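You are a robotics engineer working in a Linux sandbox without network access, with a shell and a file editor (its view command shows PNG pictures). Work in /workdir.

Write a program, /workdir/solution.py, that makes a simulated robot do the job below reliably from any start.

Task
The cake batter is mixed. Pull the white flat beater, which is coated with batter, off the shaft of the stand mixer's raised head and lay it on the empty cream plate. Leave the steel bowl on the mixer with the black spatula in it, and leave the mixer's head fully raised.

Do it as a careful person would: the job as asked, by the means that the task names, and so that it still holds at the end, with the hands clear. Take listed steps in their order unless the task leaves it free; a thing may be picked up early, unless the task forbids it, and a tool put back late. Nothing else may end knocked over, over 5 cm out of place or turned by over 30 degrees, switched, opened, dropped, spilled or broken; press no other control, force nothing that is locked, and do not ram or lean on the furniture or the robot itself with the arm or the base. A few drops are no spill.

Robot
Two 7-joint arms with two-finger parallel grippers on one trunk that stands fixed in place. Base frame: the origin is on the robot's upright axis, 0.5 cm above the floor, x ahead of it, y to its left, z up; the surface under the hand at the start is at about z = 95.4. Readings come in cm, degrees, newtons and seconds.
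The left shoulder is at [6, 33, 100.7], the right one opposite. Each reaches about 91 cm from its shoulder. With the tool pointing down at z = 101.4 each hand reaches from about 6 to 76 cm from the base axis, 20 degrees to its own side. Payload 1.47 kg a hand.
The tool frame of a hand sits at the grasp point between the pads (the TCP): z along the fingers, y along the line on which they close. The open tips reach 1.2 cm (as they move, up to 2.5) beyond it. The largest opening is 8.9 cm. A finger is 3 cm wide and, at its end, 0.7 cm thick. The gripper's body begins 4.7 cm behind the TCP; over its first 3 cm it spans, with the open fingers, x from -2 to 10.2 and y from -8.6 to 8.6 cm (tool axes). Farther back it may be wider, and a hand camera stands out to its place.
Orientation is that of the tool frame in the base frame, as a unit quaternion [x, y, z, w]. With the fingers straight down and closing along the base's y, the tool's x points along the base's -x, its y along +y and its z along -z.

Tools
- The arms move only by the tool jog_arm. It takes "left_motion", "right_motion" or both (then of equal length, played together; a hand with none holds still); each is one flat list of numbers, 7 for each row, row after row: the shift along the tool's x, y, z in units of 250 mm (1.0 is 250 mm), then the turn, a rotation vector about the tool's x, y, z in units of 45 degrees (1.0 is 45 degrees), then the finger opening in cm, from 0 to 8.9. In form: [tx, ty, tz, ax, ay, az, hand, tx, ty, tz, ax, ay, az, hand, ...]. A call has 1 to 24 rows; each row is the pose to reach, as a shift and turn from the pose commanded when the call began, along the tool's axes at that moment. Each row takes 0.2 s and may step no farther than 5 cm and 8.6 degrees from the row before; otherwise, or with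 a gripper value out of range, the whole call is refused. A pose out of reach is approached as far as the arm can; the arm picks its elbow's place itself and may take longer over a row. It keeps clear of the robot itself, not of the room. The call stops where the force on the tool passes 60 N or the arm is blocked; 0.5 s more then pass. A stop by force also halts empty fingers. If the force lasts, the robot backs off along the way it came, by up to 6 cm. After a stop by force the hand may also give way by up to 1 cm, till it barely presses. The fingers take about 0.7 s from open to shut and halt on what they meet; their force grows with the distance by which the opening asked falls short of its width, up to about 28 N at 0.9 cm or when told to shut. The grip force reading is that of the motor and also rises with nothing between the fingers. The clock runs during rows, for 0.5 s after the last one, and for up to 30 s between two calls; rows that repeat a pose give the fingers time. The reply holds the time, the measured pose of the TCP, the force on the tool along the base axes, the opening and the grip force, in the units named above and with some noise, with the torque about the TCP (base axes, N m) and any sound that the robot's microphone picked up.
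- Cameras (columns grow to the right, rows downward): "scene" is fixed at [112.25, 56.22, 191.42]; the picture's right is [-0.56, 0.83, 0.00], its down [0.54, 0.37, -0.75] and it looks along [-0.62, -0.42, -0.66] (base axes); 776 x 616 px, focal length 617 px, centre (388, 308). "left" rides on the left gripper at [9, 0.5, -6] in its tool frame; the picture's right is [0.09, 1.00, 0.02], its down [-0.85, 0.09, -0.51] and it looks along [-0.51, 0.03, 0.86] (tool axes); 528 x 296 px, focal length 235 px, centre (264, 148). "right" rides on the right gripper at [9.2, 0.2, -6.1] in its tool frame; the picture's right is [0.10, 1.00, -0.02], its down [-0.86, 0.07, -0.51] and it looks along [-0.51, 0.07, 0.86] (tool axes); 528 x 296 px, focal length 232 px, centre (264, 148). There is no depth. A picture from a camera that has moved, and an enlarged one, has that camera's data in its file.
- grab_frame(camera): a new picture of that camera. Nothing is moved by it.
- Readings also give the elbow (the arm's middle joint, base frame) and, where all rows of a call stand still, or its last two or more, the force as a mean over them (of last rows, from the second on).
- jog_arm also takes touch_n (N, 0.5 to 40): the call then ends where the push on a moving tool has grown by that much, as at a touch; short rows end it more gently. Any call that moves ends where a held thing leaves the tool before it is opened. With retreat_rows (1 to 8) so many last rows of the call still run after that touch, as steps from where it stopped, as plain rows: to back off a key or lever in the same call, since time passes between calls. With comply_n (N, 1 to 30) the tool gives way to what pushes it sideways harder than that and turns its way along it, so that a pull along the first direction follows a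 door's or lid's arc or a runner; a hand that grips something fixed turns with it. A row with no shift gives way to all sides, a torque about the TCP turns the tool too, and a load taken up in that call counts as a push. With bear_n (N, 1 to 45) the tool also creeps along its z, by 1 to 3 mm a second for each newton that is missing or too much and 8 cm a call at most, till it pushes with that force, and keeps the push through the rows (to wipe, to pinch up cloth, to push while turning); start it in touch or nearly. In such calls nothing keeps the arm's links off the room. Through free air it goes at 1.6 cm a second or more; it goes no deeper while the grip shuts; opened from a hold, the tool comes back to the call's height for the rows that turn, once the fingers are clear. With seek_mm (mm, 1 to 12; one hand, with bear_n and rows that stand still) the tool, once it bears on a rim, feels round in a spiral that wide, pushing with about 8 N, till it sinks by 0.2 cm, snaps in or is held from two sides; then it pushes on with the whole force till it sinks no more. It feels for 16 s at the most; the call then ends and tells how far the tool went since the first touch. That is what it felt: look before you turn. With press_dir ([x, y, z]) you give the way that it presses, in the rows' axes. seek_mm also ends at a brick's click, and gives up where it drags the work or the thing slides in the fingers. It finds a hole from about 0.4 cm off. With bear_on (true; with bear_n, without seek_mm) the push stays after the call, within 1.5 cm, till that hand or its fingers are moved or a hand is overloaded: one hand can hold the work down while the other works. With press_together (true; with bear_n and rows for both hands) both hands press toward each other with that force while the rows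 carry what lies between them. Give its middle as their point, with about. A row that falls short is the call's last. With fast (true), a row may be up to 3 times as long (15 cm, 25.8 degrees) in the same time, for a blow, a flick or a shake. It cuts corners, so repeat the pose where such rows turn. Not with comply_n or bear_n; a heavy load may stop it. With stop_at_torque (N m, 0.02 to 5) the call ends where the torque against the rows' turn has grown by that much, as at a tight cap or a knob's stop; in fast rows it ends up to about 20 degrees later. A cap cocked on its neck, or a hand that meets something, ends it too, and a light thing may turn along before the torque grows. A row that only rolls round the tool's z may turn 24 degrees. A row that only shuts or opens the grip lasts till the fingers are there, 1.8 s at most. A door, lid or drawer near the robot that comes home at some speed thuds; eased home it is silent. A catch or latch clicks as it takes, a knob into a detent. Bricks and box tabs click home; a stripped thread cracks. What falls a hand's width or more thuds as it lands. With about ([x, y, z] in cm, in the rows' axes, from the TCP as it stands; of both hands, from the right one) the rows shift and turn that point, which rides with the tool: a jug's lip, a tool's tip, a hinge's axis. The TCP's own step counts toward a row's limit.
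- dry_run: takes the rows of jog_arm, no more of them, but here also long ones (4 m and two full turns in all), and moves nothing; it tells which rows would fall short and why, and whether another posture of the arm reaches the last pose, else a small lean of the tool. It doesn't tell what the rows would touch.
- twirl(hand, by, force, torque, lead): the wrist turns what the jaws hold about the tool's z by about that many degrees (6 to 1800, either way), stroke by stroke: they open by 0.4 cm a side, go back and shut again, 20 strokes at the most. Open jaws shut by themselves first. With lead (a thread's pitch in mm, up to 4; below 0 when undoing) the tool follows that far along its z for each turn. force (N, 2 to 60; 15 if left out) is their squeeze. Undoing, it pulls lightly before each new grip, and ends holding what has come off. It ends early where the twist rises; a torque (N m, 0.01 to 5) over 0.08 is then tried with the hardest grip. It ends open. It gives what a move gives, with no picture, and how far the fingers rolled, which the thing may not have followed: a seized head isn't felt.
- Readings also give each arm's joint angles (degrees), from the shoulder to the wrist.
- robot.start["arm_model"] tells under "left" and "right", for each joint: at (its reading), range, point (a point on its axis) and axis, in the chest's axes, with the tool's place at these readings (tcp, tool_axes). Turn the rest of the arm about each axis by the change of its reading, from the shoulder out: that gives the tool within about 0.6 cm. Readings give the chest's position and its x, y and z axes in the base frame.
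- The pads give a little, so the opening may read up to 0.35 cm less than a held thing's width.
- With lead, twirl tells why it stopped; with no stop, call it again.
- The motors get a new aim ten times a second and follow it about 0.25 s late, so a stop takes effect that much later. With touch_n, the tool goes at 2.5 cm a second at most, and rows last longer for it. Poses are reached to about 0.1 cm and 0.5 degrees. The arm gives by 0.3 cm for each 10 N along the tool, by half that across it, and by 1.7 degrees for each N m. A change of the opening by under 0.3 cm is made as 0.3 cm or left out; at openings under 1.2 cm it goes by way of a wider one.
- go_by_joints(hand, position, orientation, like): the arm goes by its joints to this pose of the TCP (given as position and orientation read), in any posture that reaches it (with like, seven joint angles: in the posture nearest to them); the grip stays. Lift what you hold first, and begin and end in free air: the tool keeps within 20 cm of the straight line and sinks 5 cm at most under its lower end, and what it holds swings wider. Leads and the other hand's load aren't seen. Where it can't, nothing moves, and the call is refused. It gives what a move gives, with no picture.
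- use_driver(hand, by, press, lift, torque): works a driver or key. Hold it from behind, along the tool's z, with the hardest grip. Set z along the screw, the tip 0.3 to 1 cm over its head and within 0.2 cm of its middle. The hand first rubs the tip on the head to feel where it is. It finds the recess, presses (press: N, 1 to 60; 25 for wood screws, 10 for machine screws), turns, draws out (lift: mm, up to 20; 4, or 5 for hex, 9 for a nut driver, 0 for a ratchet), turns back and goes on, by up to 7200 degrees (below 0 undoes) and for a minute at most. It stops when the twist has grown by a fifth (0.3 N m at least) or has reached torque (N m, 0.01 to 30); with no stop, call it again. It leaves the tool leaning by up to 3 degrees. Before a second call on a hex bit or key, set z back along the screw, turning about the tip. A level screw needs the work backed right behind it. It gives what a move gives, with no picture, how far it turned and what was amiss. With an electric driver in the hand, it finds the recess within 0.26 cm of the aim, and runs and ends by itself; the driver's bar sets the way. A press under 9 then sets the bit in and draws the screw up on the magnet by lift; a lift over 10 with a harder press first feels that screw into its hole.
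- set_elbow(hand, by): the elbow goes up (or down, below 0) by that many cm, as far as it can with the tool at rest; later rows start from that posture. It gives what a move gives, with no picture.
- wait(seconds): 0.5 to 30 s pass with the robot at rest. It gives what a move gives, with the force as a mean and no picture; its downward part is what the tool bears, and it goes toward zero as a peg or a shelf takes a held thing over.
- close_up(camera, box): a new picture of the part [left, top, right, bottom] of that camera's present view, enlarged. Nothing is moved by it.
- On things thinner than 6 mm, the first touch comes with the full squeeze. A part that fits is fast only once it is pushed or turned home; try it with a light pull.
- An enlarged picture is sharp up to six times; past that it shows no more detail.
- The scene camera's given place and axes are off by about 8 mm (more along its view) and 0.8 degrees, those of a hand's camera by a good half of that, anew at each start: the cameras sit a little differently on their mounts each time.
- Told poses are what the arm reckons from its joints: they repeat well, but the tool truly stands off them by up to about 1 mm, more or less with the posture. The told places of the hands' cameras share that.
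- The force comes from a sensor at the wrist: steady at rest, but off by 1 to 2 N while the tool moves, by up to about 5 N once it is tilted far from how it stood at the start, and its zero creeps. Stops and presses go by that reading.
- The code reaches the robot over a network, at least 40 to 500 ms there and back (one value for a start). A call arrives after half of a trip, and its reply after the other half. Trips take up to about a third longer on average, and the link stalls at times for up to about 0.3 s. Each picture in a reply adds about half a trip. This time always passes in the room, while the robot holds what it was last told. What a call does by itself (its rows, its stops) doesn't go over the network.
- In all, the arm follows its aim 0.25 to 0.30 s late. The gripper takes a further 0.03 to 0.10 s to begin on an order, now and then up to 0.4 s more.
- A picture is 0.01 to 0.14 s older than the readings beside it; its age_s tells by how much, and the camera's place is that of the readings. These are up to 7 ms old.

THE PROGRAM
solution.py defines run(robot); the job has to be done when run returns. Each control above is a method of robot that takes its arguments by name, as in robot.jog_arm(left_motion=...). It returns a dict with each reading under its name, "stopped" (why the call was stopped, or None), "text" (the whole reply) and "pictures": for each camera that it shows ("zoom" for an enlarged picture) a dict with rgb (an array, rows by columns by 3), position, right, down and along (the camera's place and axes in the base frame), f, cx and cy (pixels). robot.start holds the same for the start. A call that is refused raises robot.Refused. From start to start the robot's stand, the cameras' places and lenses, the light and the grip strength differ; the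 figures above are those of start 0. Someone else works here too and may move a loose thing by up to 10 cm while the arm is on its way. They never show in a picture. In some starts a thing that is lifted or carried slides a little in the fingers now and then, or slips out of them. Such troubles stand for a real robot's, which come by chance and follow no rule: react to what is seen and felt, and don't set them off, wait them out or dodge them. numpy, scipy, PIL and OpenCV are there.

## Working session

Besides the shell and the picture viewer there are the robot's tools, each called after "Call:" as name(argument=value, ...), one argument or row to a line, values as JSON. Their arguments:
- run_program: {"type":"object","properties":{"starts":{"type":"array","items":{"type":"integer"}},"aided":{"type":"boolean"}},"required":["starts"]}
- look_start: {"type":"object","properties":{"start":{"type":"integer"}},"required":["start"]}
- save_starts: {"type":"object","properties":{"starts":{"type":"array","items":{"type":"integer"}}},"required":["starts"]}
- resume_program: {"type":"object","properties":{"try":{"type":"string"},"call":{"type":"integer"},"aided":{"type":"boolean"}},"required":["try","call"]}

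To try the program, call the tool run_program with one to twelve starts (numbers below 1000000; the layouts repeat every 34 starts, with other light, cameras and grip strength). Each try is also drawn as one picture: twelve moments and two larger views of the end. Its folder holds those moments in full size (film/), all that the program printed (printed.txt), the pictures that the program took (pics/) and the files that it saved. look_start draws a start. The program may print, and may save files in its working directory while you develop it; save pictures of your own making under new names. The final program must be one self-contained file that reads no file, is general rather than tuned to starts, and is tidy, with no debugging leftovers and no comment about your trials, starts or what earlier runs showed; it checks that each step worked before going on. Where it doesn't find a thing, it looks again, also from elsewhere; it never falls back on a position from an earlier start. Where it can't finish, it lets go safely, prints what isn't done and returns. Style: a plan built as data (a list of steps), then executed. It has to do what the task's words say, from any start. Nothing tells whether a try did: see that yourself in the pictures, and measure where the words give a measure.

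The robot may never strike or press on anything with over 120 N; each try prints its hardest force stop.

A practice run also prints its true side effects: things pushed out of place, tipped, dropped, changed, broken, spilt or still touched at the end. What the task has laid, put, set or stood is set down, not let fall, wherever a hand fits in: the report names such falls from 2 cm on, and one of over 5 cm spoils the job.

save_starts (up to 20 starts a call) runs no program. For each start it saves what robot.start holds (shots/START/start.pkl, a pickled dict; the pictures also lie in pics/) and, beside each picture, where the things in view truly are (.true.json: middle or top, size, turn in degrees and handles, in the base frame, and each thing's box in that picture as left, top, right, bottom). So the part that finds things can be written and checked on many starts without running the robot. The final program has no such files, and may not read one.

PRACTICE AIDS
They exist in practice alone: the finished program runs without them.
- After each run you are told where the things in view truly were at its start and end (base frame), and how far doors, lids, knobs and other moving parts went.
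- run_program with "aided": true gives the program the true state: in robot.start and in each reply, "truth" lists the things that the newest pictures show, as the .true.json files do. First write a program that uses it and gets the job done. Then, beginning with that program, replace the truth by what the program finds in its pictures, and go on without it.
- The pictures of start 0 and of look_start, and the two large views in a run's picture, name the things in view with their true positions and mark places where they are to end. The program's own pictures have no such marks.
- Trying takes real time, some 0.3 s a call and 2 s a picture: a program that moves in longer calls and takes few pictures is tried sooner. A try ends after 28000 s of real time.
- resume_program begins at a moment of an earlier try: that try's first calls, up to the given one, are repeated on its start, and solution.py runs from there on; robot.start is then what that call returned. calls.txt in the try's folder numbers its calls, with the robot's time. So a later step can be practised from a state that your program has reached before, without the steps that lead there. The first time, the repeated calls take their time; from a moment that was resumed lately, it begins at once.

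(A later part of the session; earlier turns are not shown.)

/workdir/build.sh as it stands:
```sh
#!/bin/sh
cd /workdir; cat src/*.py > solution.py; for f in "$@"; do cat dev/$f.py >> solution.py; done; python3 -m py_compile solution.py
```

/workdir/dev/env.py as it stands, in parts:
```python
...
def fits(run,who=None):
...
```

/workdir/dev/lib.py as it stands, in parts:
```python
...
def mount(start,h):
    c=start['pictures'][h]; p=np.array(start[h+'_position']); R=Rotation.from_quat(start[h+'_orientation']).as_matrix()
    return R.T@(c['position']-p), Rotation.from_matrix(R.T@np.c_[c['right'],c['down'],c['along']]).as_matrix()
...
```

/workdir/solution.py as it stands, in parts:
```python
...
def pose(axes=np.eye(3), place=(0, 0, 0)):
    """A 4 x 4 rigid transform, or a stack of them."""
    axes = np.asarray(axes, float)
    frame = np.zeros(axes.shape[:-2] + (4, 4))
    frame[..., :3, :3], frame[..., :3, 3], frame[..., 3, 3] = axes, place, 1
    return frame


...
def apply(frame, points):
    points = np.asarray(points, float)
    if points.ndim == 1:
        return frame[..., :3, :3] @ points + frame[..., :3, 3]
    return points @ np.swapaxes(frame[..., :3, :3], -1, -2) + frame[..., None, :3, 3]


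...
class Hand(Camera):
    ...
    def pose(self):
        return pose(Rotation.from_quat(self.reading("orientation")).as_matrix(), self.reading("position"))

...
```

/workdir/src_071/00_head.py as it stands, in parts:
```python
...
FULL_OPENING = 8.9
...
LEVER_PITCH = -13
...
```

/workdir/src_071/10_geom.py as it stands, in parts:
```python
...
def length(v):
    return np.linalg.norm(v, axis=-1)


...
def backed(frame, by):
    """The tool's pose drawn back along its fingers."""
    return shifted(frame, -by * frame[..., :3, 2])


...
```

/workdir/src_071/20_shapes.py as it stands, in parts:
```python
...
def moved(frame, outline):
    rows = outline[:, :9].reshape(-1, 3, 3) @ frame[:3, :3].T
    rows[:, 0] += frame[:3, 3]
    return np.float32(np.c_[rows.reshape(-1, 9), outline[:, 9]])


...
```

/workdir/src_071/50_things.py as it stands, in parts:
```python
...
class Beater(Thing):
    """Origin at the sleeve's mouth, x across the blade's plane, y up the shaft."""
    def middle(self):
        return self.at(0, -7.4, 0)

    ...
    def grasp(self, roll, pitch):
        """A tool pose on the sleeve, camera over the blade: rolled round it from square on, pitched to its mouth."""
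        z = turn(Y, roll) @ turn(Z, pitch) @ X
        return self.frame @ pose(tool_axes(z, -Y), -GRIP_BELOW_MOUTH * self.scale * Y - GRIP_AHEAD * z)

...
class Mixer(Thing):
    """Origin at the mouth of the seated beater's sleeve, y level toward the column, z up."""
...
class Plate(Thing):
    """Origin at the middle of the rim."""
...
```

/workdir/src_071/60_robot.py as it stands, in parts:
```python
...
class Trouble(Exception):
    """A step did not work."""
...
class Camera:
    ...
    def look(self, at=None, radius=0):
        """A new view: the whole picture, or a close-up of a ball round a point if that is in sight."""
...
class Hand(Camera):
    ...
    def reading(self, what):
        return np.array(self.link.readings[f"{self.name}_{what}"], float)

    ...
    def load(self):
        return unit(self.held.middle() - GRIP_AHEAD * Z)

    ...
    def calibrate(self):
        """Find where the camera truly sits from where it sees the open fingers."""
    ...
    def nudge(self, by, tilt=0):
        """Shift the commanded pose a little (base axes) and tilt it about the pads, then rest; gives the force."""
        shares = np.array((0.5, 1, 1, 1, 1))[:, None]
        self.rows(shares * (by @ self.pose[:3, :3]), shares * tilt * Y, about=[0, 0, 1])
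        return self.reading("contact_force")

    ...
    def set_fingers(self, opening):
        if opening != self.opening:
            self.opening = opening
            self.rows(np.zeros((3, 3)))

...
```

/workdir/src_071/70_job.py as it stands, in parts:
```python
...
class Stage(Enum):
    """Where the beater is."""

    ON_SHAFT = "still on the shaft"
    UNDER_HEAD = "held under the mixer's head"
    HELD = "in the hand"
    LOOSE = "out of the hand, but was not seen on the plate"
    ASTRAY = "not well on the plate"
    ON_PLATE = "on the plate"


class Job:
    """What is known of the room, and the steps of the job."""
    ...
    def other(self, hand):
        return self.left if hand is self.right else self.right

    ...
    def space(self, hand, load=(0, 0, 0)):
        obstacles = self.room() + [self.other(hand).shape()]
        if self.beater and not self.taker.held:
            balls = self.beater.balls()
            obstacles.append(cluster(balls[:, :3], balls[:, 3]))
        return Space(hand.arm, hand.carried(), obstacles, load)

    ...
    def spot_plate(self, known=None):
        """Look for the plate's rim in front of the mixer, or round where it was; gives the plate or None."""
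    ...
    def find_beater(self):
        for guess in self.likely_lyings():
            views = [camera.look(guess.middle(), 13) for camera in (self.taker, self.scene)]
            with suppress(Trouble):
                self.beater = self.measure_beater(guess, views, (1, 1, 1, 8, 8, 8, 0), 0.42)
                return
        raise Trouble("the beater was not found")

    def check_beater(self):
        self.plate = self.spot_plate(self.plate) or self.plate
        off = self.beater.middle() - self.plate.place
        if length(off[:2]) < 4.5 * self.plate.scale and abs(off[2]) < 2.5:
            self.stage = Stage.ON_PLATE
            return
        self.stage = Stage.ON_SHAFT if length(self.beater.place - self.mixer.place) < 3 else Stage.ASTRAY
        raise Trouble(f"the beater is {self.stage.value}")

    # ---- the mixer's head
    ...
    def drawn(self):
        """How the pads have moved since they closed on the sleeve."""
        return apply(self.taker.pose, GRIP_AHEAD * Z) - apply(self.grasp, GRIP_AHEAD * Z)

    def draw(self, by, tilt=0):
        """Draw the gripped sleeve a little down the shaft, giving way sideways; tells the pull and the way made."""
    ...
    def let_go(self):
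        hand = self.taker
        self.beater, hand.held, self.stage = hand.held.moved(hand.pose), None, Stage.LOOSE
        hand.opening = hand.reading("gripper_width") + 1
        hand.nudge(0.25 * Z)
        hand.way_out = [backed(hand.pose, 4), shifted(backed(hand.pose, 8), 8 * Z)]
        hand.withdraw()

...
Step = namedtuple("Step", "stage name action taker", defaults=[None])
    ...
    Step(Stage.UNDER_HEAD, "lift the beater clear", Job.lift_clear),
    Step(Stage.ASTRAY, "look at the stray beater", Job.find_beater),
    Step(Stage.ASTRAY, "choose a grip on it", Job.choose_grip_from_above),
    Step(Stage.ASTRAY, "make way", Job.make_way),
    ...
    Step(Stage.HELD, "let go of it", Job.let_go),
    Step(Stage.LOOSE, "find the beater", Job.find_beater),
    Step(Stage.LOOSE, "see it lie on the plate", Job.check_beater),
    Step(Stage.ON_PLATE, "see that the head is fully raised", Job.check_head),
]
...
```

View /tmp/m.png

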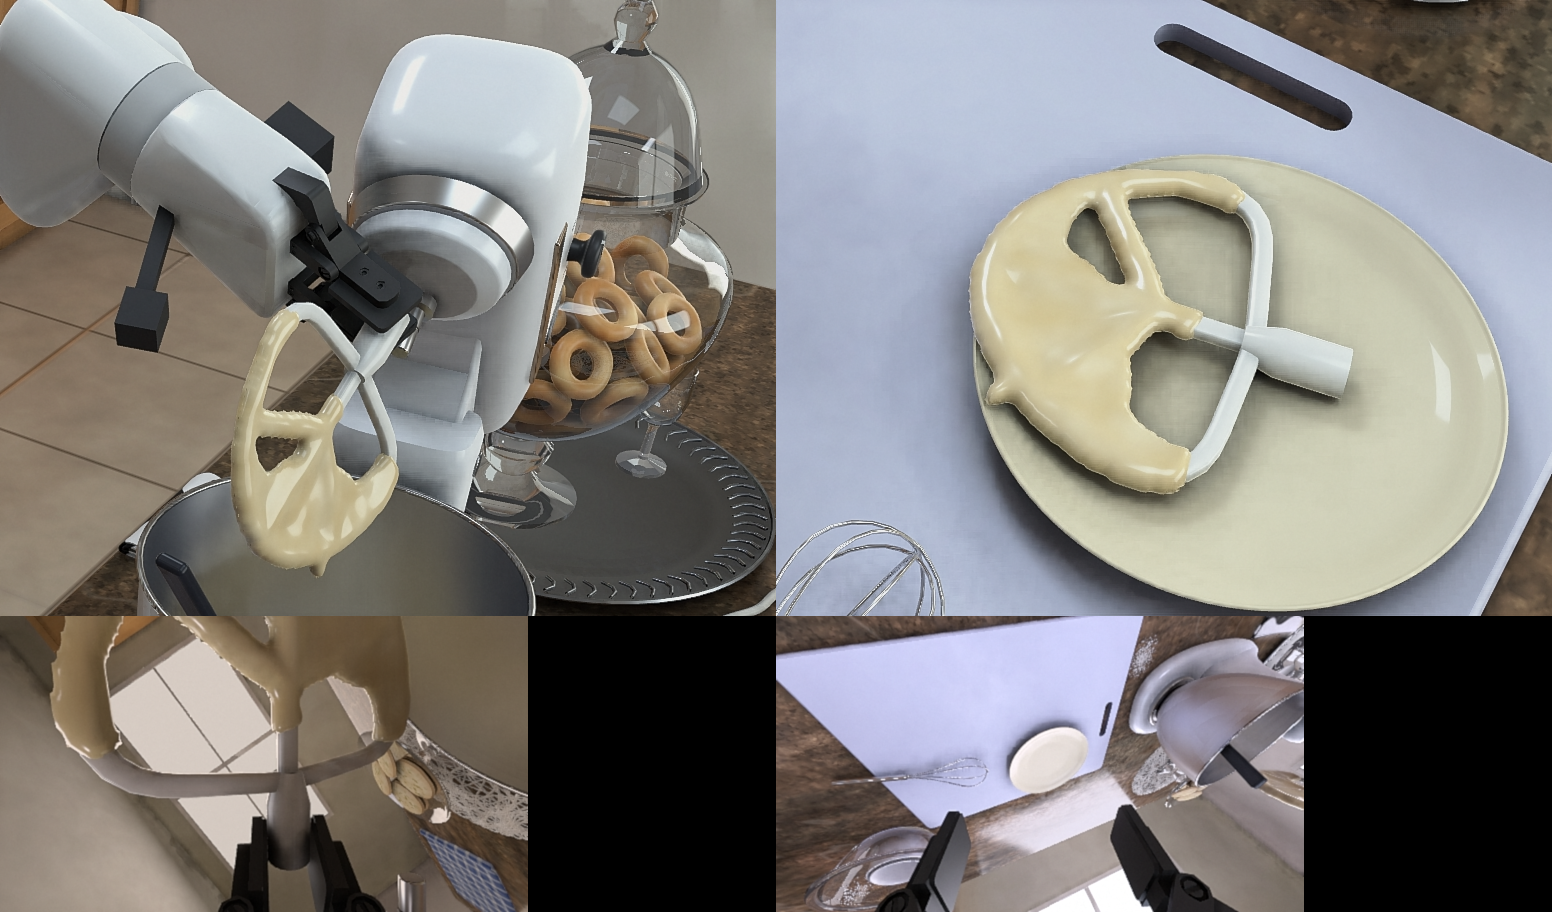

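```bash
cd /workdir && cat > dev/probe.py <<'E'

def run(robot):
    np.set_printoptions(precision=2, suppress=True, linewidth=200)
    def show(r, tag):
        P = pose(Rotation.from_quat(r['left_orientation']).as_matrix(), r['left_position'])
        b = [t for t in r.get('truth') or [] if t['name'] == 'flat beater']
        print(tag, r['t'], r['left_position'], 'w', r['left_gripper_width'], r['left_grip_force'], 'F', r['left_contact_force'], 'g', -P[2, :3],
              'IN', apply(np.linalg.inv(P), b[0]['centre']) if b else None, [x for x in r['text'].split('\n') if 'heard' in x])
    show(robot.start, 'start')
    for cam in ('left', 'right', 'scene'):
        r = robot.grab_frame(camera=cam)
    show({**robot.start, **r}, 'pic')
    for k in range(3):
        show({**robot.start, **robot.wait(seconds=0.7)}, 'wait')
E
./build.sh probe
```

```text
(no output)
```

Call:
resume_program(
  try="071_start10233",
  call=89,
  aided=true,
)

```text
start 10233: the program ran to its end; ended at 131 s after 6 calls; force stops 0; side effects: beater is still touched; picture: runs/072_start10233/film.png
truly, at the start (base frame, cm): flat beater middle [67.6, 20.9, 128.6], turned 50.0 degrees; cream side plate middle [73.4, -15.2, 100.3], turned 12.0 degrees; mixer head middle [67.0, 39.9, 132.0], turned to 57.0 degrees (shut 0.0, open 57.0); beater shaft middle [67.4, 27.9, 133.1], turned to -0.0 degrees (shut 0.0, open 360.0); mixer gear hub middle [67.4, 28.9, 135.7], turned to -0.0 degrees (shut 0.0, open 360.0); striped dish cloth middle [52.7, 53.8, 98.4], its own corners [[59.4, 45.3, 98.2], [59.6, 45.9, 98.3], [59.3, 46.0, 98.5], [58.7, 45.6, 98.7]], 26% lying open; rubber spatula middle [64.9, 12.8, 115.8], turned -109.0 degrees; wire whisk middle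 [63.2, -41.7, 100.8], turned 75.0 degrees; stand mixer middle [67.3, 29.4, 110.5], turned 92.0 degrees; steel mixing bowl middle [67.7, 19.4, 110.9], turned 84.0 degrees; plastic chopping board middle [64.4, -21.9, 98.7], turned 85.0 degrees; vanilla bottle cap middle [55.5, -67.5, 117.0], turned 149.0 degrees; mixer speed dial middle [74.6, 41.0, 133.8], turned to -0.0 degrees (shut 0.0, open 180.0); vanilla bottle middle [55.5, -67.5, 107.7], turned 149.0 degrees
truly, at the end (base frame, cm): flat beater middle [60.2, -12.0, 114.0], turned -115.0 degrees; cream side plate middle [73.4, -15.2, 100.3], turned 12.0 degrees; rubber spatula middle [64.9, 12.8, 115.8], turned -109.0 degrees; plastic chopping board middle [64.4, -21.9, 98.7], turned 85.0 degrees; steel mixing bowl middle [67.7, 19.4, 110.9], turned 84.0 degrees; wire whisk middle [63.2, -41.7, 100.8], turned 75.0 degrees; beater shaft middle [67.4, 27.9, 133.1], turned to 3.3 degrees (shut 0.0, open 360.0); mixer gear hub middle [67.4, 28.9, 135.7], turned to 1.4 degrees (shut 0.0, open 360.0); vanilla bottle middle [55.5, -67.5, 107.7], turned 149.0 degrees
truly, parts that move: mixer head turns from 0 (shut) to 57 (open) degrees: 57 at the start, 56.8 to 57 on the way, 57 at the end; beater shaft turns from 0 (shut) to 360 (open) degrees: -0 at the start, -0.4 to 3.3 on the way, 3.3 at the end; mixer gear hub turns from 0 (shut) to 360 (open) degrees: -0 at the start, -0.2 to 1.4 on the way, 1.4 at the end; mixer speed dial turns from 0 (shut) to 180 (open) degrees: -0 at the start, -0 to -0 on the way, 0 at the end
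start 126.2 [58.87, -9.38, 120.67] w 1.88 18.3 F [0.3, 0.7, -1.6] g [-0.48 -0.31  0.82] IN [-1.89  0.21  6.96] []
pic 126.2 [58.87, -9.38, 120.67] w 1.88 18.3 F [0.3, 0.7, -1.6] g [-0.48 -0.31  0.82] IN [-1.86  0.07  7.05] []
wait 128.5 [58.88, -9.39, 120.62] w 1.84 20.9 F [0.3, 0.9, -1.6] g [-0.48 -0.31  0.82] IN [-1.86  0.08  6.99] []
wait 129.8 [58.88, -9.39, 120.62] w 1.84 21.1 F [0.3, 0.8, -1.6] g [-0.48 -0.31  0.82] IN [-1.86  0.08  6.99] []
wait 131.2 [58.88, -9.39, 120.62] w 1.84 21.1 F [0.4, 0.6, -1.7] g [-0.48 -0.31  0.82] IN [-1.86  0.08  6.99] []
```

```bash
cd /workdir && ./build.sh && cmp solution.py solution_071.py; ls runs/072_start10233/pics && python - <<'E'
from PIL import Image
import glob
fs=sorted(glob.glob('runs/072_start10233/pics/*.png'))
print(fs)
l=[f for f in fs if 'left' in f][-1]; r=[f for f in fs if 'right' in f][-1]; s=[f for f in fs if 'scene' in f][-1]
W=Image.new('RGB',(776+800,616*2-300))
W.paste(Image.open(s).crop((300,200,688,508)).resize((776,616),Image.LANCZOS),(0,0));W.paste(Image.open(l).resize((800,448),Image.LANCZOS),(776,0));W.paste(Image.open(r).resize((800,448),Image.LANCZOS),(776,450));W.save('/tmp/m.png')
E
```

```text
112_left.json
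112_left.png
113_right.json
113_right.png
114_scene.json
114_scene.png
['runs/072_start10233/pics/112_left.png', 'runs/072_start10233/pics/113_right.png', 'runs/072_start10233/pics/114_scene.png']
```

View /tmp/m.png

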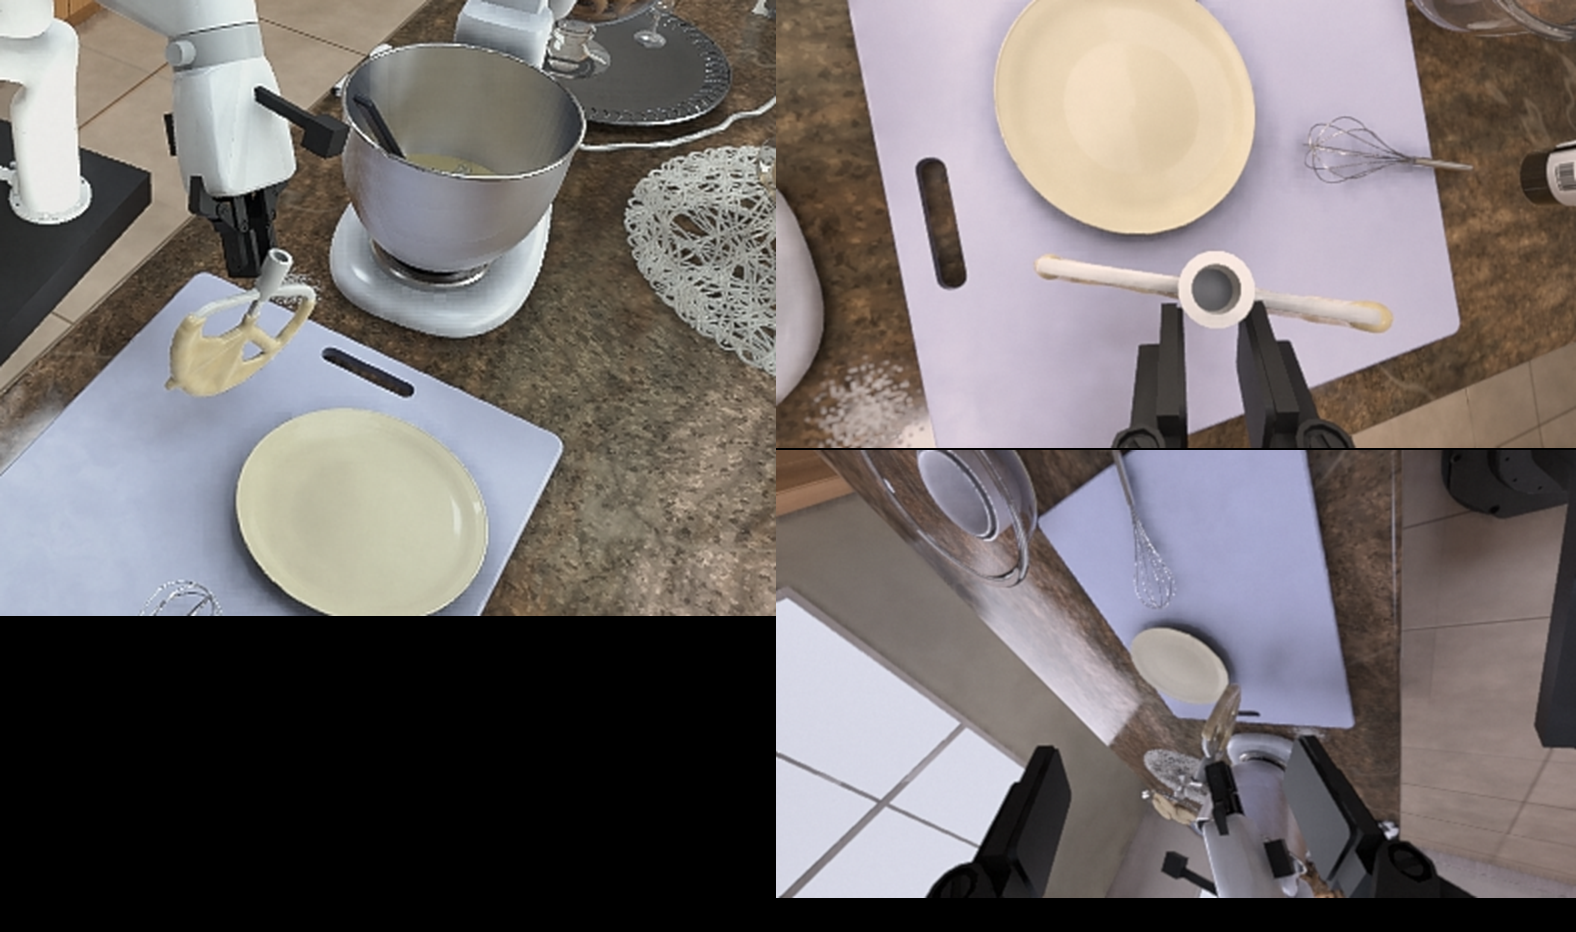

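```bash
cd /workdir; for r in runs/069_*; do echo $r $(grep -h "grip at" $r/dev_log.txt | sed 's/  FIT   //' | tr '\n' ';' | cut -c1-230); done; cat dev/lg.sh; sh dev/lg.sh runs/069_start6867 "feel for the hub" "lift the beater" | cut -c1-170
```

```text
runs/069_start290 pitch 6 roll 30 grip at [-0.34 -1.55 0.21];pitch -60 roll 43 grip at [-0.12 -1.14 0.21];pitch -60 roll 43 grip at [-0.17 -1.19 0.19];
runs/069_start3463 pitch 7 roll 43 grip at [-0.18 -1.67 0.16];pitch -93 roll 45 grip at [ 0.04 -1.74 0.14];pitch -93 roll 45 grip at [-0.04 -1.64 0.17];pitch -93 roll 45 grip at [-0.01 -1.73 0.02];pitch -92 roll 45 grip at [ 0.03 -1.69 0.16];pi
runs/069_start6802 pitch -12 roll 30 grip at [-0.62 -0.34 0.49];pitch -19 roll 27 grip at [-0.44 -0.2 0.2 ];
runs/069_start6821 pitch 12 roll 30 grip at [-0.19 -1.67 0.11];pitch -52 roll 37 grip at [-0.19 -1.19 0.2 ];pitch -56 roll 41 grip at [-0.25 -1.12 0.2 ];
runs/069_start6836 pitch -13 roll 30 grip at [-0.46 -0.24 0.45];pitch -13 roll 28 grip at [-0.56 -0.17 0.3 ];
runs/069_start6867 pitch -16 roll 29 grip at [-0.43 0. 0.28];pitch -19 roll 27 grip at [-0.45 -0.11 0.24];
runs/069_start6870 pitch -16 roll 28 grip at [-0.48 -0.11 0.47];pitch -15 roll 28 grip at [-0.66 -0.07 0.59];
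runs/069_start6901 pitch -15 roll 32 grip at [-0.66 -0.26 0.41];pitch -11 roll 32 grip at [-0.99 -0.24 0.55];
runs/069_start6904 pitch -19 roll 29 grip at [-0.23 -0.15 0.13];pitch -23 roll 24 grip at [-0.37 -0.12 0.25];
runs/069_start6938 pitch -14 roll 25 grip at [-0.65 -0.16 0.39];pitch -16 roll 21 grip at [-0.95 -0.11 0.43];
#!/bin/sh
sed -n "/STEP $2/,/STEP ${3:-zzz}/p" /workdir/runs/$1/dev_log.txt | grep -E "IN|SHAFT|HEAD|STEP|FIT|PULL|TROUBLE|JUMP|cpu.*\("| sed -E '/PULL/s/ IN .*\]//; /PULL/!s/ M \[[^]]*\]//; s/hop (right|left) ([0-9]+) \[[^]]*\]/hop \2/' | cut -c1-140sed: can't read /workdir/runs/runs/069_start6867/dev_log.txt: No such file or directory
```

```bash
cd /workdir && sh dev/lg.sh 069_start6867 "feel for the hub" "lift the beater"; grep -h "heard" runs/069_start{6802,6836,6867,6870,6901,6904,6938}/dev_log.txt | cut -c1-200; cat dev/lone2.py
```

```text
STEP feel for the hub t 50.1
    43 l [65.91, 26.04, 132.03] F [0.0, -0.2, -0.1] w 3.04 0.1 IN [ 5.7 -0.   2.9] g [0.5 0.8 0.2]
    44 l [65.87, 27.36, 132.88] F [-0.9, -1.4, -1.3] w 3.0 0.1 IN [ 7.3 -0.1  3.2] g [0.5 0.8 0.2] stopped in row 18 (left hand): the force 
    45 l [65.85, 27.25, 132.77] F [-0.2, -0.1, 0.0] w 3.04 0.1 IN [ 7.1 -0.1  3.2] g [0.5 0.8 0.2]
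STEP grip the sleeve t 57.2
    46 l [65.83, 27.19, 132.84] F [0.2, -1.0, 2.2] w 2.04 28.3 SHAFT 0.4 IN [ 7.1 -0.   3.2] g [0.5 0.8 0.2]
  cpu 0.0 (30, -13)
STEP ease the beater out of its seat t 58.8
    47 PULL d [0. 0. 0.] F [-1.6  4.1  1.5] M [0.2  0.07 0.12] w 2.04
    48 PULL d [ 0.    0.02 -0.01] F [-1.   5.3  1.9] M [0.21 0.06 0.16] w 2.04
    49 PULL d [ 0.01  0.02 -0.01] F [-0.9  6.2  1.6] M [0.22 0.03 0.19] w 2.04 SHAFT 0.2
    50 PULL d [ 0.02  0.01 -0.01] F [1.1 6.9 1.3] M [0.22 0.01 0.23] w 2.04 HEAD 56.9
    51 PULL d [ 0.03  0.01 -0.  ] F [0.6 6.4 0.2] M [0.21 0.03 0.27] w 2.04
    52 PULL d [ 0.04  0.01 -0.  ] F [-1.   7.1  0. ] M [0.2  0.01 0.28] w 2.04 HEAD 56.8
    53 PULL d [ 0.04 -0.01 -0.01] F [-1.4  7.1  0.5] M [0.25 0.03 0.3 ] w 2.04
    54 PULL d [ 0.04 -0.03 -0.01] F [-0.4  6.6 -0.2] M [0.21 0.01 0.34] w 2.04 SHAFT 0.1
    55 PULL d [ 0.05 -0.06 -0.01] F [-1.8  6.4  0.6] M [ 0.27 -0.08  0.59] w 2.04 SHAFT 0.0
    56 PULL d [ 0.05 -0.07  0.  ] F [-0.3  6.8  1.2] M [ 0.38 -0.06  0.8 ] w 2.04 SHAFT 0.5
    57 PULL d [ 0.06 -0.14 -0.01] F [ 0.8  6.3 -0. ] M [0.47 0.05 0.84] w 2.04 SHAFT 1.2
    58 PULL d [ 0.07 -0.25 -0.03] F [1.7 5.3 0.2] M [0.5  0.1  0.72] w 2.04 SHAFT 1.6
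    59 PULL d [ 0.08 -0.3  -0.02] F [ 0.   7.  -0.7] M [0.23 0.03 0.32] w 2.04 SHAFT 1.8
    60 PULL d [ 0.1  -0.31 -0.  ] F [-1.5  6.  -0.4] M [ 0.31 -0.06  0.57] w 2.04 SHAFT 1.7
    61 PULL d [ 0.07 -0.4  -0.02] F [1.8 6.5 0.3] M [ 0.2  -0.07  0.33] w 2.04 SHAFT 2.5
    62 PULL d [ 0.   -1.07  0.1 ] F [ 0.9  1.1 -0.8] M [0.2  0.09 0.04] w 2.04 HEAD 57.0 SHAFT 2.8 heard: pop
STEP pull the beater off t 87.7
    63 PULL d [ 0.02 -1.07  0.1 ] F [ 0.5  2.3 -1.9] M [0.21 0.08 0.06] w 2.04
    64 PULL d [ 0.06 -1.28  0.19] F [-0.3  0.2 -0.3] M [0.2  0.03 0.09] w 2.04
    65 PULL d [ 0.02 -4.32  0.17] F [-0.2  0.3 -0.2] M [0.2  0.03 0.05] w 2.04
STEP lift the beater clear t 93.1
    69 PULL d [ 0.03 -1.29  0.1 ] F [ 0.1  0.2 -0. ] M [ 0.04 -0.19  0.08] w 2.01 SHAFT -1.6 IN [ 7.  -0.2  3. ] g [0.5 0.8 0.3] heard: pop
    62 PULL d [ 0.12 -1.24  0.13] F [-0.3  0.3 -0.2] M [ 0.16 -0.03  0.03] w 1.99 HEAD 57.0 SHAFT -5.2 IN [6.9 0.1 3. ] g [0.5 0.8 0.3] heard: pop
    62 PULL d [ 0.   -1.07  0.1 ] F [ 0.9  1.1 -0.8] M [0.2  0.09 0.04] w 2.04 HEAD 57.0 SHAFT 2.8 IN [7.  0.1 3.5] g [0.5 0.8 0.3] heard: pop
    69 PULL d [ 0.11 -1.1   0.07] F [ 0.3  0.2 -0.6] M [ 0.13 -0.05  0.25] w 2.0 HEAD 57.0 SHAFT 0.0 IN [6.9 0.1 3.6] g [0.5 0.8 0.3] heard: pop
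    63 PULL d [-0.34 -1.34  0.44] F [-1.4 -2.   1.3] M [ 0.08 -0.07 -0.06] w 2.05 HEAD 57.0 IN [7.1 0.  3.4] g [0.5 0.8 0.3] heard: pop
    65 PULL d [ 0.11 -1.3  -0.17] F [-0.6 -0.4  0.1] M [0.1  0.04 0.13] w 1.99 HEAD 57.0 SHAFT 2.8 IN [ 6.9 -0.   3.7] g [0.5 0.8 0.3] heard: pop
    75 PULL d [ 0.02 -1.27  0.1 ] F [-0.1  0.8 -0.2] M [ 0.13 -0.   -0.03] w 2.01 HEAD 57.0 SHAFT 0.4 IN [7.  0.1 3.4] g [0.5 0.8 0.3] heard: pop
import sys,glob,re
for f in sorted(sum((glob.glob('/workdir/runs/'+a+'*/dev_log.txt') for a in sys.argv[1:]),[])):
    t=open(f).read()
    if 'ease the beater' not in t or 'SHAFT' not in t: continue
    sh=0; out=[]; n=0; step=''
    for l in t.split('\n'):
        m=re.search(r'SHAFT (-?[\d.]+)',l)
        if m: sh=float(m.group(1))
        if 'PULL d' in l: n+=1
        if l.startswith('STEP'):
            if any(k in step for k in ('feel for','grip the','ease','pull')): out.append('%s:%.1f(%d)'%(step.split()[3][:4] if 'ease' in step else step.split()[1],sh,n))
            step=l; n=0
    p=re.findall(r'pitch (-?\d+) roll (-?\d+) grip at \[(.*?)\]',t)
    print(f.split('/')[3],*out,'end %.1f'%sh,'pitch',[x[0] for x in p], 'at', p[0][2] if p else '')
```

```bash
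cd /workdir && grep -n " 8[5-9]\.[0-9] s" runs/069_start6867/calls.txt; ls shots | tr '\n' ' '; python - <<'E'
import pickle
F=pickle.load(open('runs/069_start6867/fits.pkl','rb'))
print([(f['who'],f['step']) for f in F])
C=pickle.load(open('runs/069_start6867/calls.pkl','rb'))
for i,c in enumerate(C[38:48],39): print(i,c[0],c[1])
print([t for t in C[61][3]['truth'] if t['name'] in('flat beater','beater shaft')])
E
```

```text
61:61 85.1 s jog_arm
62:62 87.7 s jog_arm
63:63 89.4 s jog_arm
0 1 10 104 11 117 12 13 138 14 15 16 17 18 19 2 20 204 205 206 207 208 209 21 210 211 212 213 214 215 216 217 218 219 22 220 221 222 223 23 238 239 24 240 241 242 243 244 245 246 247 248 249 25 250 251 252 253 254 255 256 257 26 27 28 29 290 3 30 31 32 34 3433 3463 3467 3470 35 36 37 4 41 44 46 49 5 52 6 6833 7 70 8 83 9 [('calibrate', 'find the mixer'), ('calibrate', 'find the mixer'), ('find_mixer', 'find the mixer'), ('find_mixer', 'find the mixer'), ('calibrate', 'find the plate'), ('spot_plate', 'find the plate'), ('align', 'find the plate'), ('calibrate', "reach for the beater's sleeve"), ('measure_beater', "reach for the beater's sleeve"), ('measure_beater', "reach for the beater's sleeve"), ('measure_held', 'see how the beater is held'), ('measure_held', 'line it up'), ('spot_plate', 'line it up'), ('spot_plate', 'see that the plate is under it'), ('measure_beater', 'find the beater'), ('spot_plate', 'see it lie on the plate')]
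39 reach for the beater's sleeve jog_arm
40 reach for the beater's sleeve wait
41 put the fingers round the sleeve jog_arm
42 put the fingers round the sleeve wait
43 feel for the hub jog_arm
44 feel for the hub jog_arm
45 feel for the hub jog_arm
46 grip the sleeve jog_arm
47 ease the beater out of its seat jog_arm
48 ease the beater out of its seat jog_arm
[{'name': 'flat beater', 'centre': [66.0, 19.7, 128.0], 'size': [14.6, 2.0, 15.4], 'yaw': 48.0, 'tilt': 122, 'foot_top_z': [117.8, 138.3]}, {'name': 'beater shaft', 'centre': [67.4, 27.9, 133.1], 'moves': 'turns', 'axis': [0.03, -0.84, -0.54], 'pivot': [67.4, 27.3, 132.8], 'now': 2.8, 'shut_open': [0.0, 360.0]}]
```

Call:
save_starts(
  starts=[6867,6802,6836,6870,6901,6904,6938,10233],
)

```text
shots/6867: start.pkl, pics/000_scene.true.json, pics/000_right.true.json, pics/000_left.true.json
shots/6802: start.pkl, pics/000_scene.true.json, pics/000_right.true.json, pics/000_left.true.json
shots/6836: start.pkl, pics/000_scene.true.json, pics/000_right.true.json, pics/000_left.true.json
shots/6870: start.pkl, pics/000_scene.true.json, pics/000_right.true.json, pics/000_left.true.json
shots/6901: start.pkl, pics/000_scene.true.json, pics/000_right.true.json, pics/000_left.true.json
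shots/6904: start.pkl, pics/000_scene.true.json, pics/000_right.true.json, pics/000_left.true.json
shots/6938: start.pkl, pics/000_scene.true.json, pics/000_right.true.json, pics/000_left.true.json
shots/10233: start.pkl, pics/000_scene.true.json, pics/000_right.true.json, pics/000_left.true.json
```

```bash
cd /workdir && cat > dev/res4.py <<'E'

_init = Job.__init__
def init(job, robot):
    """resume a one-handed 069 run at the end of the lever step"""
    now = robot.start
    import glob
    def miss(d): return min(np.abs(np.subtract(c[3]['left_position'] + c[3]['right_position'], now['left_position'] + now['right_position'])).sum() for c in pickle.load(open(d + '/calls.pkl', 'rb')) if 'left_position' in c[3])
    RUN = min(glob.glob('/workdir/runs/069_*'), key=miss).split('/')[-1]; START = RUN.split('start')[1]
    class R:
        start = pickle.load(open(f'/workdir/shots/{START}/start.pkl', 'rb'))
        def __getattr__(self, k): return getattr(robot, k)
    _init(job, R()); job.link.readings.update(now)
    F = pickle.load(open(f'/workdir/runs/{RUN}/fits.pkl', 'rb')); C = pickle.load(open(f'/workdir/runs/{RUN}/calls.pkl', 'rb'))
    first = lambda who: [f for f in F if f['who'] == who]
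    P = lambda r, n: pose(Rotation.from_quat(r[n + '_orientation']).as_matrix(), r[n + '_position'])
    job.mixer = Mixer(*first('find_mixer')[-1]['result'][:2]); job.head = job.mixer.head
    job.plate = Plate(*first('spot_plate')[0]['result'][:2]); job.beater = Beater(*first('measure_beater')[1]['result'][:2])
    f = first('measure_held')[0]; r = f['readings']; h = job.taker = job.left
    for hand, v in zip((job.other(h), h), f['views'][1::-1]):
        hand.fix = np.linalg.inv(P(r, hand.name)) @ v['frame'] @ np.linalg.inv(hand.mount.frame); hand.slack = 0.2
        hand.opening = FULL_OPENING if now[hand.name + '_gripper_width'] > 5 else 0
    a = first('align')[0]; job.scene.fix = a['guesses'][0][0] @ np.linalg.inv(a['result'][0]); job.scene.slack = 0.5
    job.rest = np.array([c for c in C if c[0].startswith('put the')][-1][3]['left_contact_force'])
    job.grasp = P([c for c in C if c[0] == 'grip the sleeve'][-1][3], 'left')
    job.grip = (30, LEVER_PITCH); h.way_out = [backed(job.beater.grasp(*job.grip), k) for k in (5.5, 15)]
    DEV['job'] = job
Job.__init__ = init
E
cat > dev/x1.py <<'E'

def run(robot):
    job = Job(robot); DEV['step'] = 'pull'; h = job.left; up = job.mixer.up_shaft; R = job.head.frame[:3, :3]
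    c0 = [t for t in pickle.load(open('/workdir/runs/069_start6867/calls.pkl', 'rb'))[41][3].get('truth') or pickle.load(open('/workdir/runs/069_start6867/calls.pkl', 'rb'))[40][3]['truth'] if t['name'] == 'flat beater'][0]
    def show(tag):
        b = DEV['T'].get('flat beater', c0)
        print(tag, 'gone %.2f' % (-job.drawn() @ up), 'F', ((h.reading('contact_force') - job.rest) @ R).round(1), 'w', h.reading('gripper_width'), 'B', np.subtract(b['centre'], c0['centre']) @ R, b['tilt'], b['yaw'], 'shaft', DEV.get('beater shaft'), [x for x in job.link.readings['text'].split('\n') if 'heard' in x])
    show('start')
    for k in range(12):
        pull, gone = job.draw(-0.12); show('push')
        if pull < -4: break
    job.draw(0.2); show('ease')
    for w in (2.4, 2.8, 3.3, 4.2):
        h.set_fingers(w); show('open')
    for k in range(3):
        h.nudge(np.zeros(3)); show('rest')
    job.scene.look(job.mixer.place, 7)
E
./build.sh wrap res4 x1
```

```text
(no output)
```

Call:
resume_program(
  try="069_start6867",
  call=62,
  aided=true,
)

```text
start 6867: the program ran to its end; ended at 117 s after 18 calls; force stops 0; side effects: spatula was pushed out of place; picture: runs/074_start6867/film.png
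truly, at the start (base frame, cm): flat beater middle [67.6, 20.9, 128.6], turned 50.0 degrees; cream side plate middle [73.4, -15.2, 100.3], turned 12.0 degrees; mixer head middle [67.0, 39.9, 132.0], turned to 57.0 degrees (shut 0.0, open 57.0); mixer gear hub middle [67.4, 28.9, 135.7], turned to -0.0 degrees (shut 0.0, open 360.0); striped dish cloth middle [52.7, 53.8, 98.4], its own corners [[59.4, 45.3, 98.2], [59.6, 45.9, 98.3], [59.3, 46.0, 98.5], [58.7, 45.6, 98.7]], 26% lying open; rubber spatula middle [64.9, 12.8, 115.8], turned -109.0 degrees; wire whisk middle [63.2, -41.7, 100.8], turned 75.0 degrees; stand mixer middle [67.3, 29.4, 110.5], turned 92.0 degrees; steel mixing bowl middle [67.7, 19.4, 110.9], turned 84.0 degrees; plastic chopping board middle [64.4, -21.9, 98.7], turned 85.0 degrees; vanilla bottle cap middle [55.5, -67.5, 117.0], turned 149.0 degrees; mixer speed dial middle [74.6, 41.0, 133.8], turned to -0.0 degrees (shut 0.0, open 180.0); vanilla bottle middle [55.5, -67.5, 107.7], turned 149.0 degrees
truly, at the end (base frame, cm): flat beater middle [67.1, 19.1, 108.5], turned 121.0 degrees; cream side plate middle [73.4, -15.2, 100.3], turned 12.0 degrees; beater shaft middle [67.4, 27.9, 133.1], turned to 2.5 degrees (shut 0.0, open 360.0); mixer gear hub middle [67.4, 28.9, 135.7], turned to 1.0 degrees (shut 0.0, open 360.0); mixer head middle [67.0, 39.9, 132.0], turned to 57.0 degrees (shut 0.0, open 57.0); mixer speed dial middle [74.6, 41.0, 133.8], turned to 0.0 degrees (shut 0.0, open 180.0); rubber spatula middle [59.8, 19.2, 116.3], turned -175.0 degrees; steel mixing bowl middle [67.7, 19.4, 110.9], turned 84.0 degrees; plastic chopping board middle [64.4, -21.9, 98.7], turned 85.0 degrees; stand mixer middle [67.3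, 29.4, 110.5], turned 92.0 degrees; wire whisk middle [63.2, -41.7, 100.8], turned 75.0 degrees; ring biscuit middle [65.0, 65.0, 112.0], turned -121.0 degrees; pistachio cookie middle [101.7, 39.7, 111.4], turned -136.0 degrees; pistachio cookie middle [101.9, 39.9, 110.1], turned 84.0 degrees; vanilla bottle cap middle [55.5, -67.5, 117.0], turned 149.0 degrees
truly, parts that move: mixer head turns from 0 (shut) to 57 (open) degrees: 57 at the start, 56.8 to 57 on the way, 57 at the end; mixer gear hub turns from 0 (shut) to 360 (open) degrees: -0 at the start, -0 to 1.7 on the way, 1 at the end; mixer speed dial turns from 0 (shut) to 180 (open) degrees: -0 at the start, -0 to -0 on the way, 0 at the end; beater shaft turns from 0 (shut) to 360 (open) degrees: 2.5 at the start, 2.5 to 2.5 on the way, 2.5 at the end
start gone 1.31 F [ 0.9  1.1 -0.8] w 2.04 B [0. 0. 0.] 123 50.0 shaft None ['heard: pop']
push gone 1.20 F [ 1.1  1.6 -2.7] w 2.04 B [-1.54 -1.15  0.15] 122 48.0 shaft None []
push gone 1.09 F [-0.4 -0.6 -3.2] w 2.04 B [-1.54 -1.06  0.09] 122 48.0 shaft None []
push gone 0.96 F [ 0.1 -1.1 -1.5] w 2.04 B [-1.53 -0.98  0.04] 122 48.0 shaft None []
push gone 0.92 F [-0.1 -1.7 -0.8] w 2.04 B [-1.53 -0.92  0.12] 122 48.0 shaft None []
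push gone 0.82 F [-0.3 -3.2 -0.1] w 2.04 B [-1.53 -0.84  0.07] 122 48.0 shaft None []
push gone 0.78 F [ 2.1 -3.1  0.1] w 2.04 B [-1.53 -0.76  0.01] 122 48.0 shaft None []
push gone 0.74 F [-0.3 -3.3 -0.1] w 2.04 B [-1.53 -0.76  0.01] 122 48.0 shaft None []
push gone 0.72 F [ 0.8 -4.6 -0.6] w 2.04 B [-1.53 -0.76  0.01] 122 48.0 shaft None []
ease gone 0.71 F [-0.7 -3.3 -0.4] w 2.04 B [-1.53 -0.76  0.01] 122 48.0 shaft None []
open gone 0.66 F [-3.2 -6.5 -7.2] w 2.48 B [-1.29 -0.72 -1.56] 135 59.0 shaft None []
open gone 0.76 F [-1.4 -0.6  0.3] w 2.81 B [ -0.57 -12.44 -15.89] 121 121.0 shaft None []
open gone 0.75 F [-0.2 -0.2 -0.1] w 3.31 B [ -0.57 -12.44 -15.89] 121 121.0 shaft None []
open gone 0.75 F [-0.1  0.2 -0.4] w 4.2 B [ -0.57 -12.44 -15.89] 121 121.0 shaft None []
rest gone 0.75 F [-0.1  0.1 -0.3] w 4.2 B [ -0.57 -12.44 -15.89] 121 121.0 shaft None []
rest gone 0.75 F [ 0.   0.1 -0.3] w 4.2 B [ -0.57 -12.44 -15.89] 121 121.0 shaft None []
rest gone 0.75 F [ 0.   0.2 -0.5] w 4.2 B [ -0.57 -12.44 -15.89] 121 121.0 shaft None []
```

```bash
cd /workdir && ./build.sh && cat > dev/piv.py <<'E'
import glob,re,pickle,numpy as np
np.set_printoptions(precision=1,suppress=True,linewidth=200)
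rows=[];H=[]
for d in sorted(glob.glob('/workdir/runs/0[3-6]*')):
    try: C=pickle.load(open(d+'/calls.pkl','rb')); t=open(d+'/dev_log.txt').read()
    except Exception: continue
    if not C or 'STEP find the mixer' not in t: continue
    p=re.findall(r'pitch (-?\d+) roll (-?\d+) grip at \[(.*?)\]',t)
    car=[(i,c) for i,c in enumerate(C) if 'carry' in c[0] and c[1]=='go_by_joints']
    if len(p)<2 or not car: continue
    h=car[0][1][2]['hand']
    g=[c[3][h+'_grip_force'] for i,c in car]
    for i,c in car:
        a=C[i-1][3]
        if C[i-1][1]=='go_by_joints' and h+'_position' in a:
            H.append((np.linalg.norm(np.subtract(a[h+'_position'],c[3][h+'_position'])),np.abs(np.subtract(a[h+'_joint angles'],c[3][h+'_joint angles'])).max(),c[3]['t']-a['t']))
    rows.append((h,round(float(np.median(g)),1),int(p[0][0])-int(p[1][0]),int(p[0][1]),d.split('/')[-1]))
for h in('left','right'):
    print(h,' '.join('%s:%d'%(r[1],r[2]) for r in sorted(rows) if r[0]==h))
H=np.array(H)
for lo in range(0,30,5):
    m=H[(H[:,1]>=lo)&(H[:,1]<lo+5)]
    if len(m): print('joint',lo,len(m),'cm',np.percentile(m[:,0],(10,50,90)),'s',np.percentile(m[:,2],(10,50,90)).round(2).tolist())
E
python dev/piv.py
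```

```text
left 19.9:1 20.0:6 24.8:-1 24.8:74 26.9:-3 26.9:-1 26.9:4 26.9:40 27.6:0 27.7:0 27.8:-2 27.8:-1 27.8:-1 27.8:3 27.8:48 27.9:-4 27.9:-2 27.9:-2 27.9:-2 27.9:0 27.9:0 27.9:0 27.9:0 27.9:1 27.9:2 27.9:3 27.9:3 27.9:6 27.9:7 27.9:47 28.0:-2 28.0:1 28.0:2 28.0:2 28.0:7 28.0:10 28.1:-1 28.1:1 28.1:7 28.2:0
right 20.7:4 20.8:4 21.8:-3 23.8:-1 24.0:24 24.9:1 25.8:18 25.8:66 25.8:67 25.9:0 25.9:67 26.0:11 26.9:6 27.6:47 27.7:0 27.7:0 27.7:8 27.7:22 27.8:-7 27.8:-1 27.8:0 27.8:0 27.8:0 27.8:1 27.8:6 27.8:8 27.8:11 27.8:13 27.8:14 27.9:-6 27.9:-1 27.9:0 27.9:1 27.9:1 27.9:1 27.9:4 27.9:6 27.9:11 27.9:29 27.9:30 27.9:31 28.0:-5 28.0:-3 28.0:0 28.0:4 28.0:5 28.0:50 28.0:64 28.0:109 28.1:0 28.1:0 28.1:2 28.1:3 28.1:100 28.2:28 28.3:0
joint 0 2 cm [9.  9.2 9.4] s [1.82, 1.9, 1.98]
joint 5 44 cm [ 9.2 10.5 15. ] s [1.0, 1.2, 1.87]
joint 10 106 cm [ 8.9 10.9 15.1] s [1.0, 1.3, 2.0]
joint 15 177 cm [ 4.3 10.  13.9] s [1.1, 1.4, 2.0]
joint 20 199 cm [ 3.7  9.6 13.8] s [1.2, 1.4, 2.1]
joint 25 96 cm [ 3.9  9.1 14.7] s [1.4, 1.5, 2.2]
```

```bash
cd /workdir && python - <<'E'
p='src/70_job.py'; s=open(p).read()
def rep(a,b):
    global s
    assert s.count(a)==1,a
    s=s.replace(a,b)
rep('''    LOOSE = "out of the hand, but was not seen on the plate"
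    ASTRAY = "not well on the plate"
''','''    FALLEN = "lost from the hand"
    SET_DOWN = "set down, but was not seen on the plate"
    ASTRAY = "not laid well on the plate"
''')
rep('''and not self.taker.held:
            self.stage = Stage.LOOSE
''','''and not self.taker.held:
            self.stage = Stage.FALLEN
''')
rep('''    def check_beater(self):
        self.plate = self.spot_plate(self.plate) or self.plate
        off = self.beater.middle() - self.plate.place
        if length(off[:2]) < 4.5 * self.plate.scale and abs(off[2]) < 2.5:
            self.stage = Stage.ON_PLATE
            return
        self.stage = Stage.ON_SHAFT if length(self.beater.place - self.mixer.place) < 3 else Stage.ASTRAY
        raise Trouble(f"the beater is {self.stage.value}")
''','''    def find_fallen_beater(self):
        """A fallen beater has to be picked up and laid down, even if it has landed on the plate."""
        self.find_beater()
        if length(self.beater.place - self.mixer.place) < 3:
            self.stage = Stage.ON_SHAFT
            raise Trouble("it has stayed on the shaft")
        self.stage = Stage.ASTRAY

    def check_beater(self):
        self.plate = self.spot_plate(self.plate) or self.plate
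        off = self.beater.middle() - self.plate.place
        if length(off[:2]) > 4.5 * self.plate.scale or abs(off[2]) > 2.5:
            self.stage = Stage.ASTRAY
            raise Trouble("it is off the plate's middle")
        self.stage = Stage.ON_PLATE
''')
rep("hand.held.moved(hand.pose), None, Stage.LOOSE","hand.held.moved(hand.pose), None, Stage.SET_DOWN")
rep('''    Step(Stage.ASTRAY, "look at the stray beater", Job.find_beater),
''','''    Step(Stage.FALLEN, "find the fallen beater", Job.find_fallen_beater),
    Step(Stage.ASTRAY, "look at the stray beater", Job.find_beater),
''')
rep('''    Step(Stage.LOOSE, "find the beater", Job.find_beater),
    Step(Stage.LOOSE, "see it lie on the plate", Job.check_beater),
''','''    Step(Stage.SET_DOWN, "find the beater", Job.find_beater),
    Step(Stage.SET_DOWN, "see it lie on the plate", Job.check_beater),
''')
open(p,'w').write(s)
E
grep -n LOOSE src/*.py dev/*.py; cat > dev/res5.py <<'E'

_init = Job.__init__
def init(job, robot):
    """resume 071_start10233 right after the fall; mixer and plate as found on the same layout"""
    now = robot.start
    class R:
        start = pickle.load(open('/workdir/shots/10233/start.pkl', 'rb'))
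        def __getattr__(self, k): return getattr(robot, k)
    _init(job, R()); job.link.readings.update(now); DEV['job'] = job
    F = pickle.load(open('/workdir/runs/069_start6867/fits.pkl', 'rb'))
    first = lambda who: [f for f in F if f['who'] == who]
    job.mixer = Mixer(*first('find_mixer')[-1]['result'][:2]); job.head = job.mixer.head
    job.plate = Plate(*first('spot_plate')[0]['result'][:2]); job.beater = job.mixer.seated
    job.taker = job.left; job.left.opening = 0; job.stage = Stage.FALLEN; job.grasp = job.left.pose
    job.right.calibrate()
Job.__init__ = init
E
./build.sh wrap res5
```

```text
dev/res2.py:20:    else: job.stage = Stage.LOOSE
```

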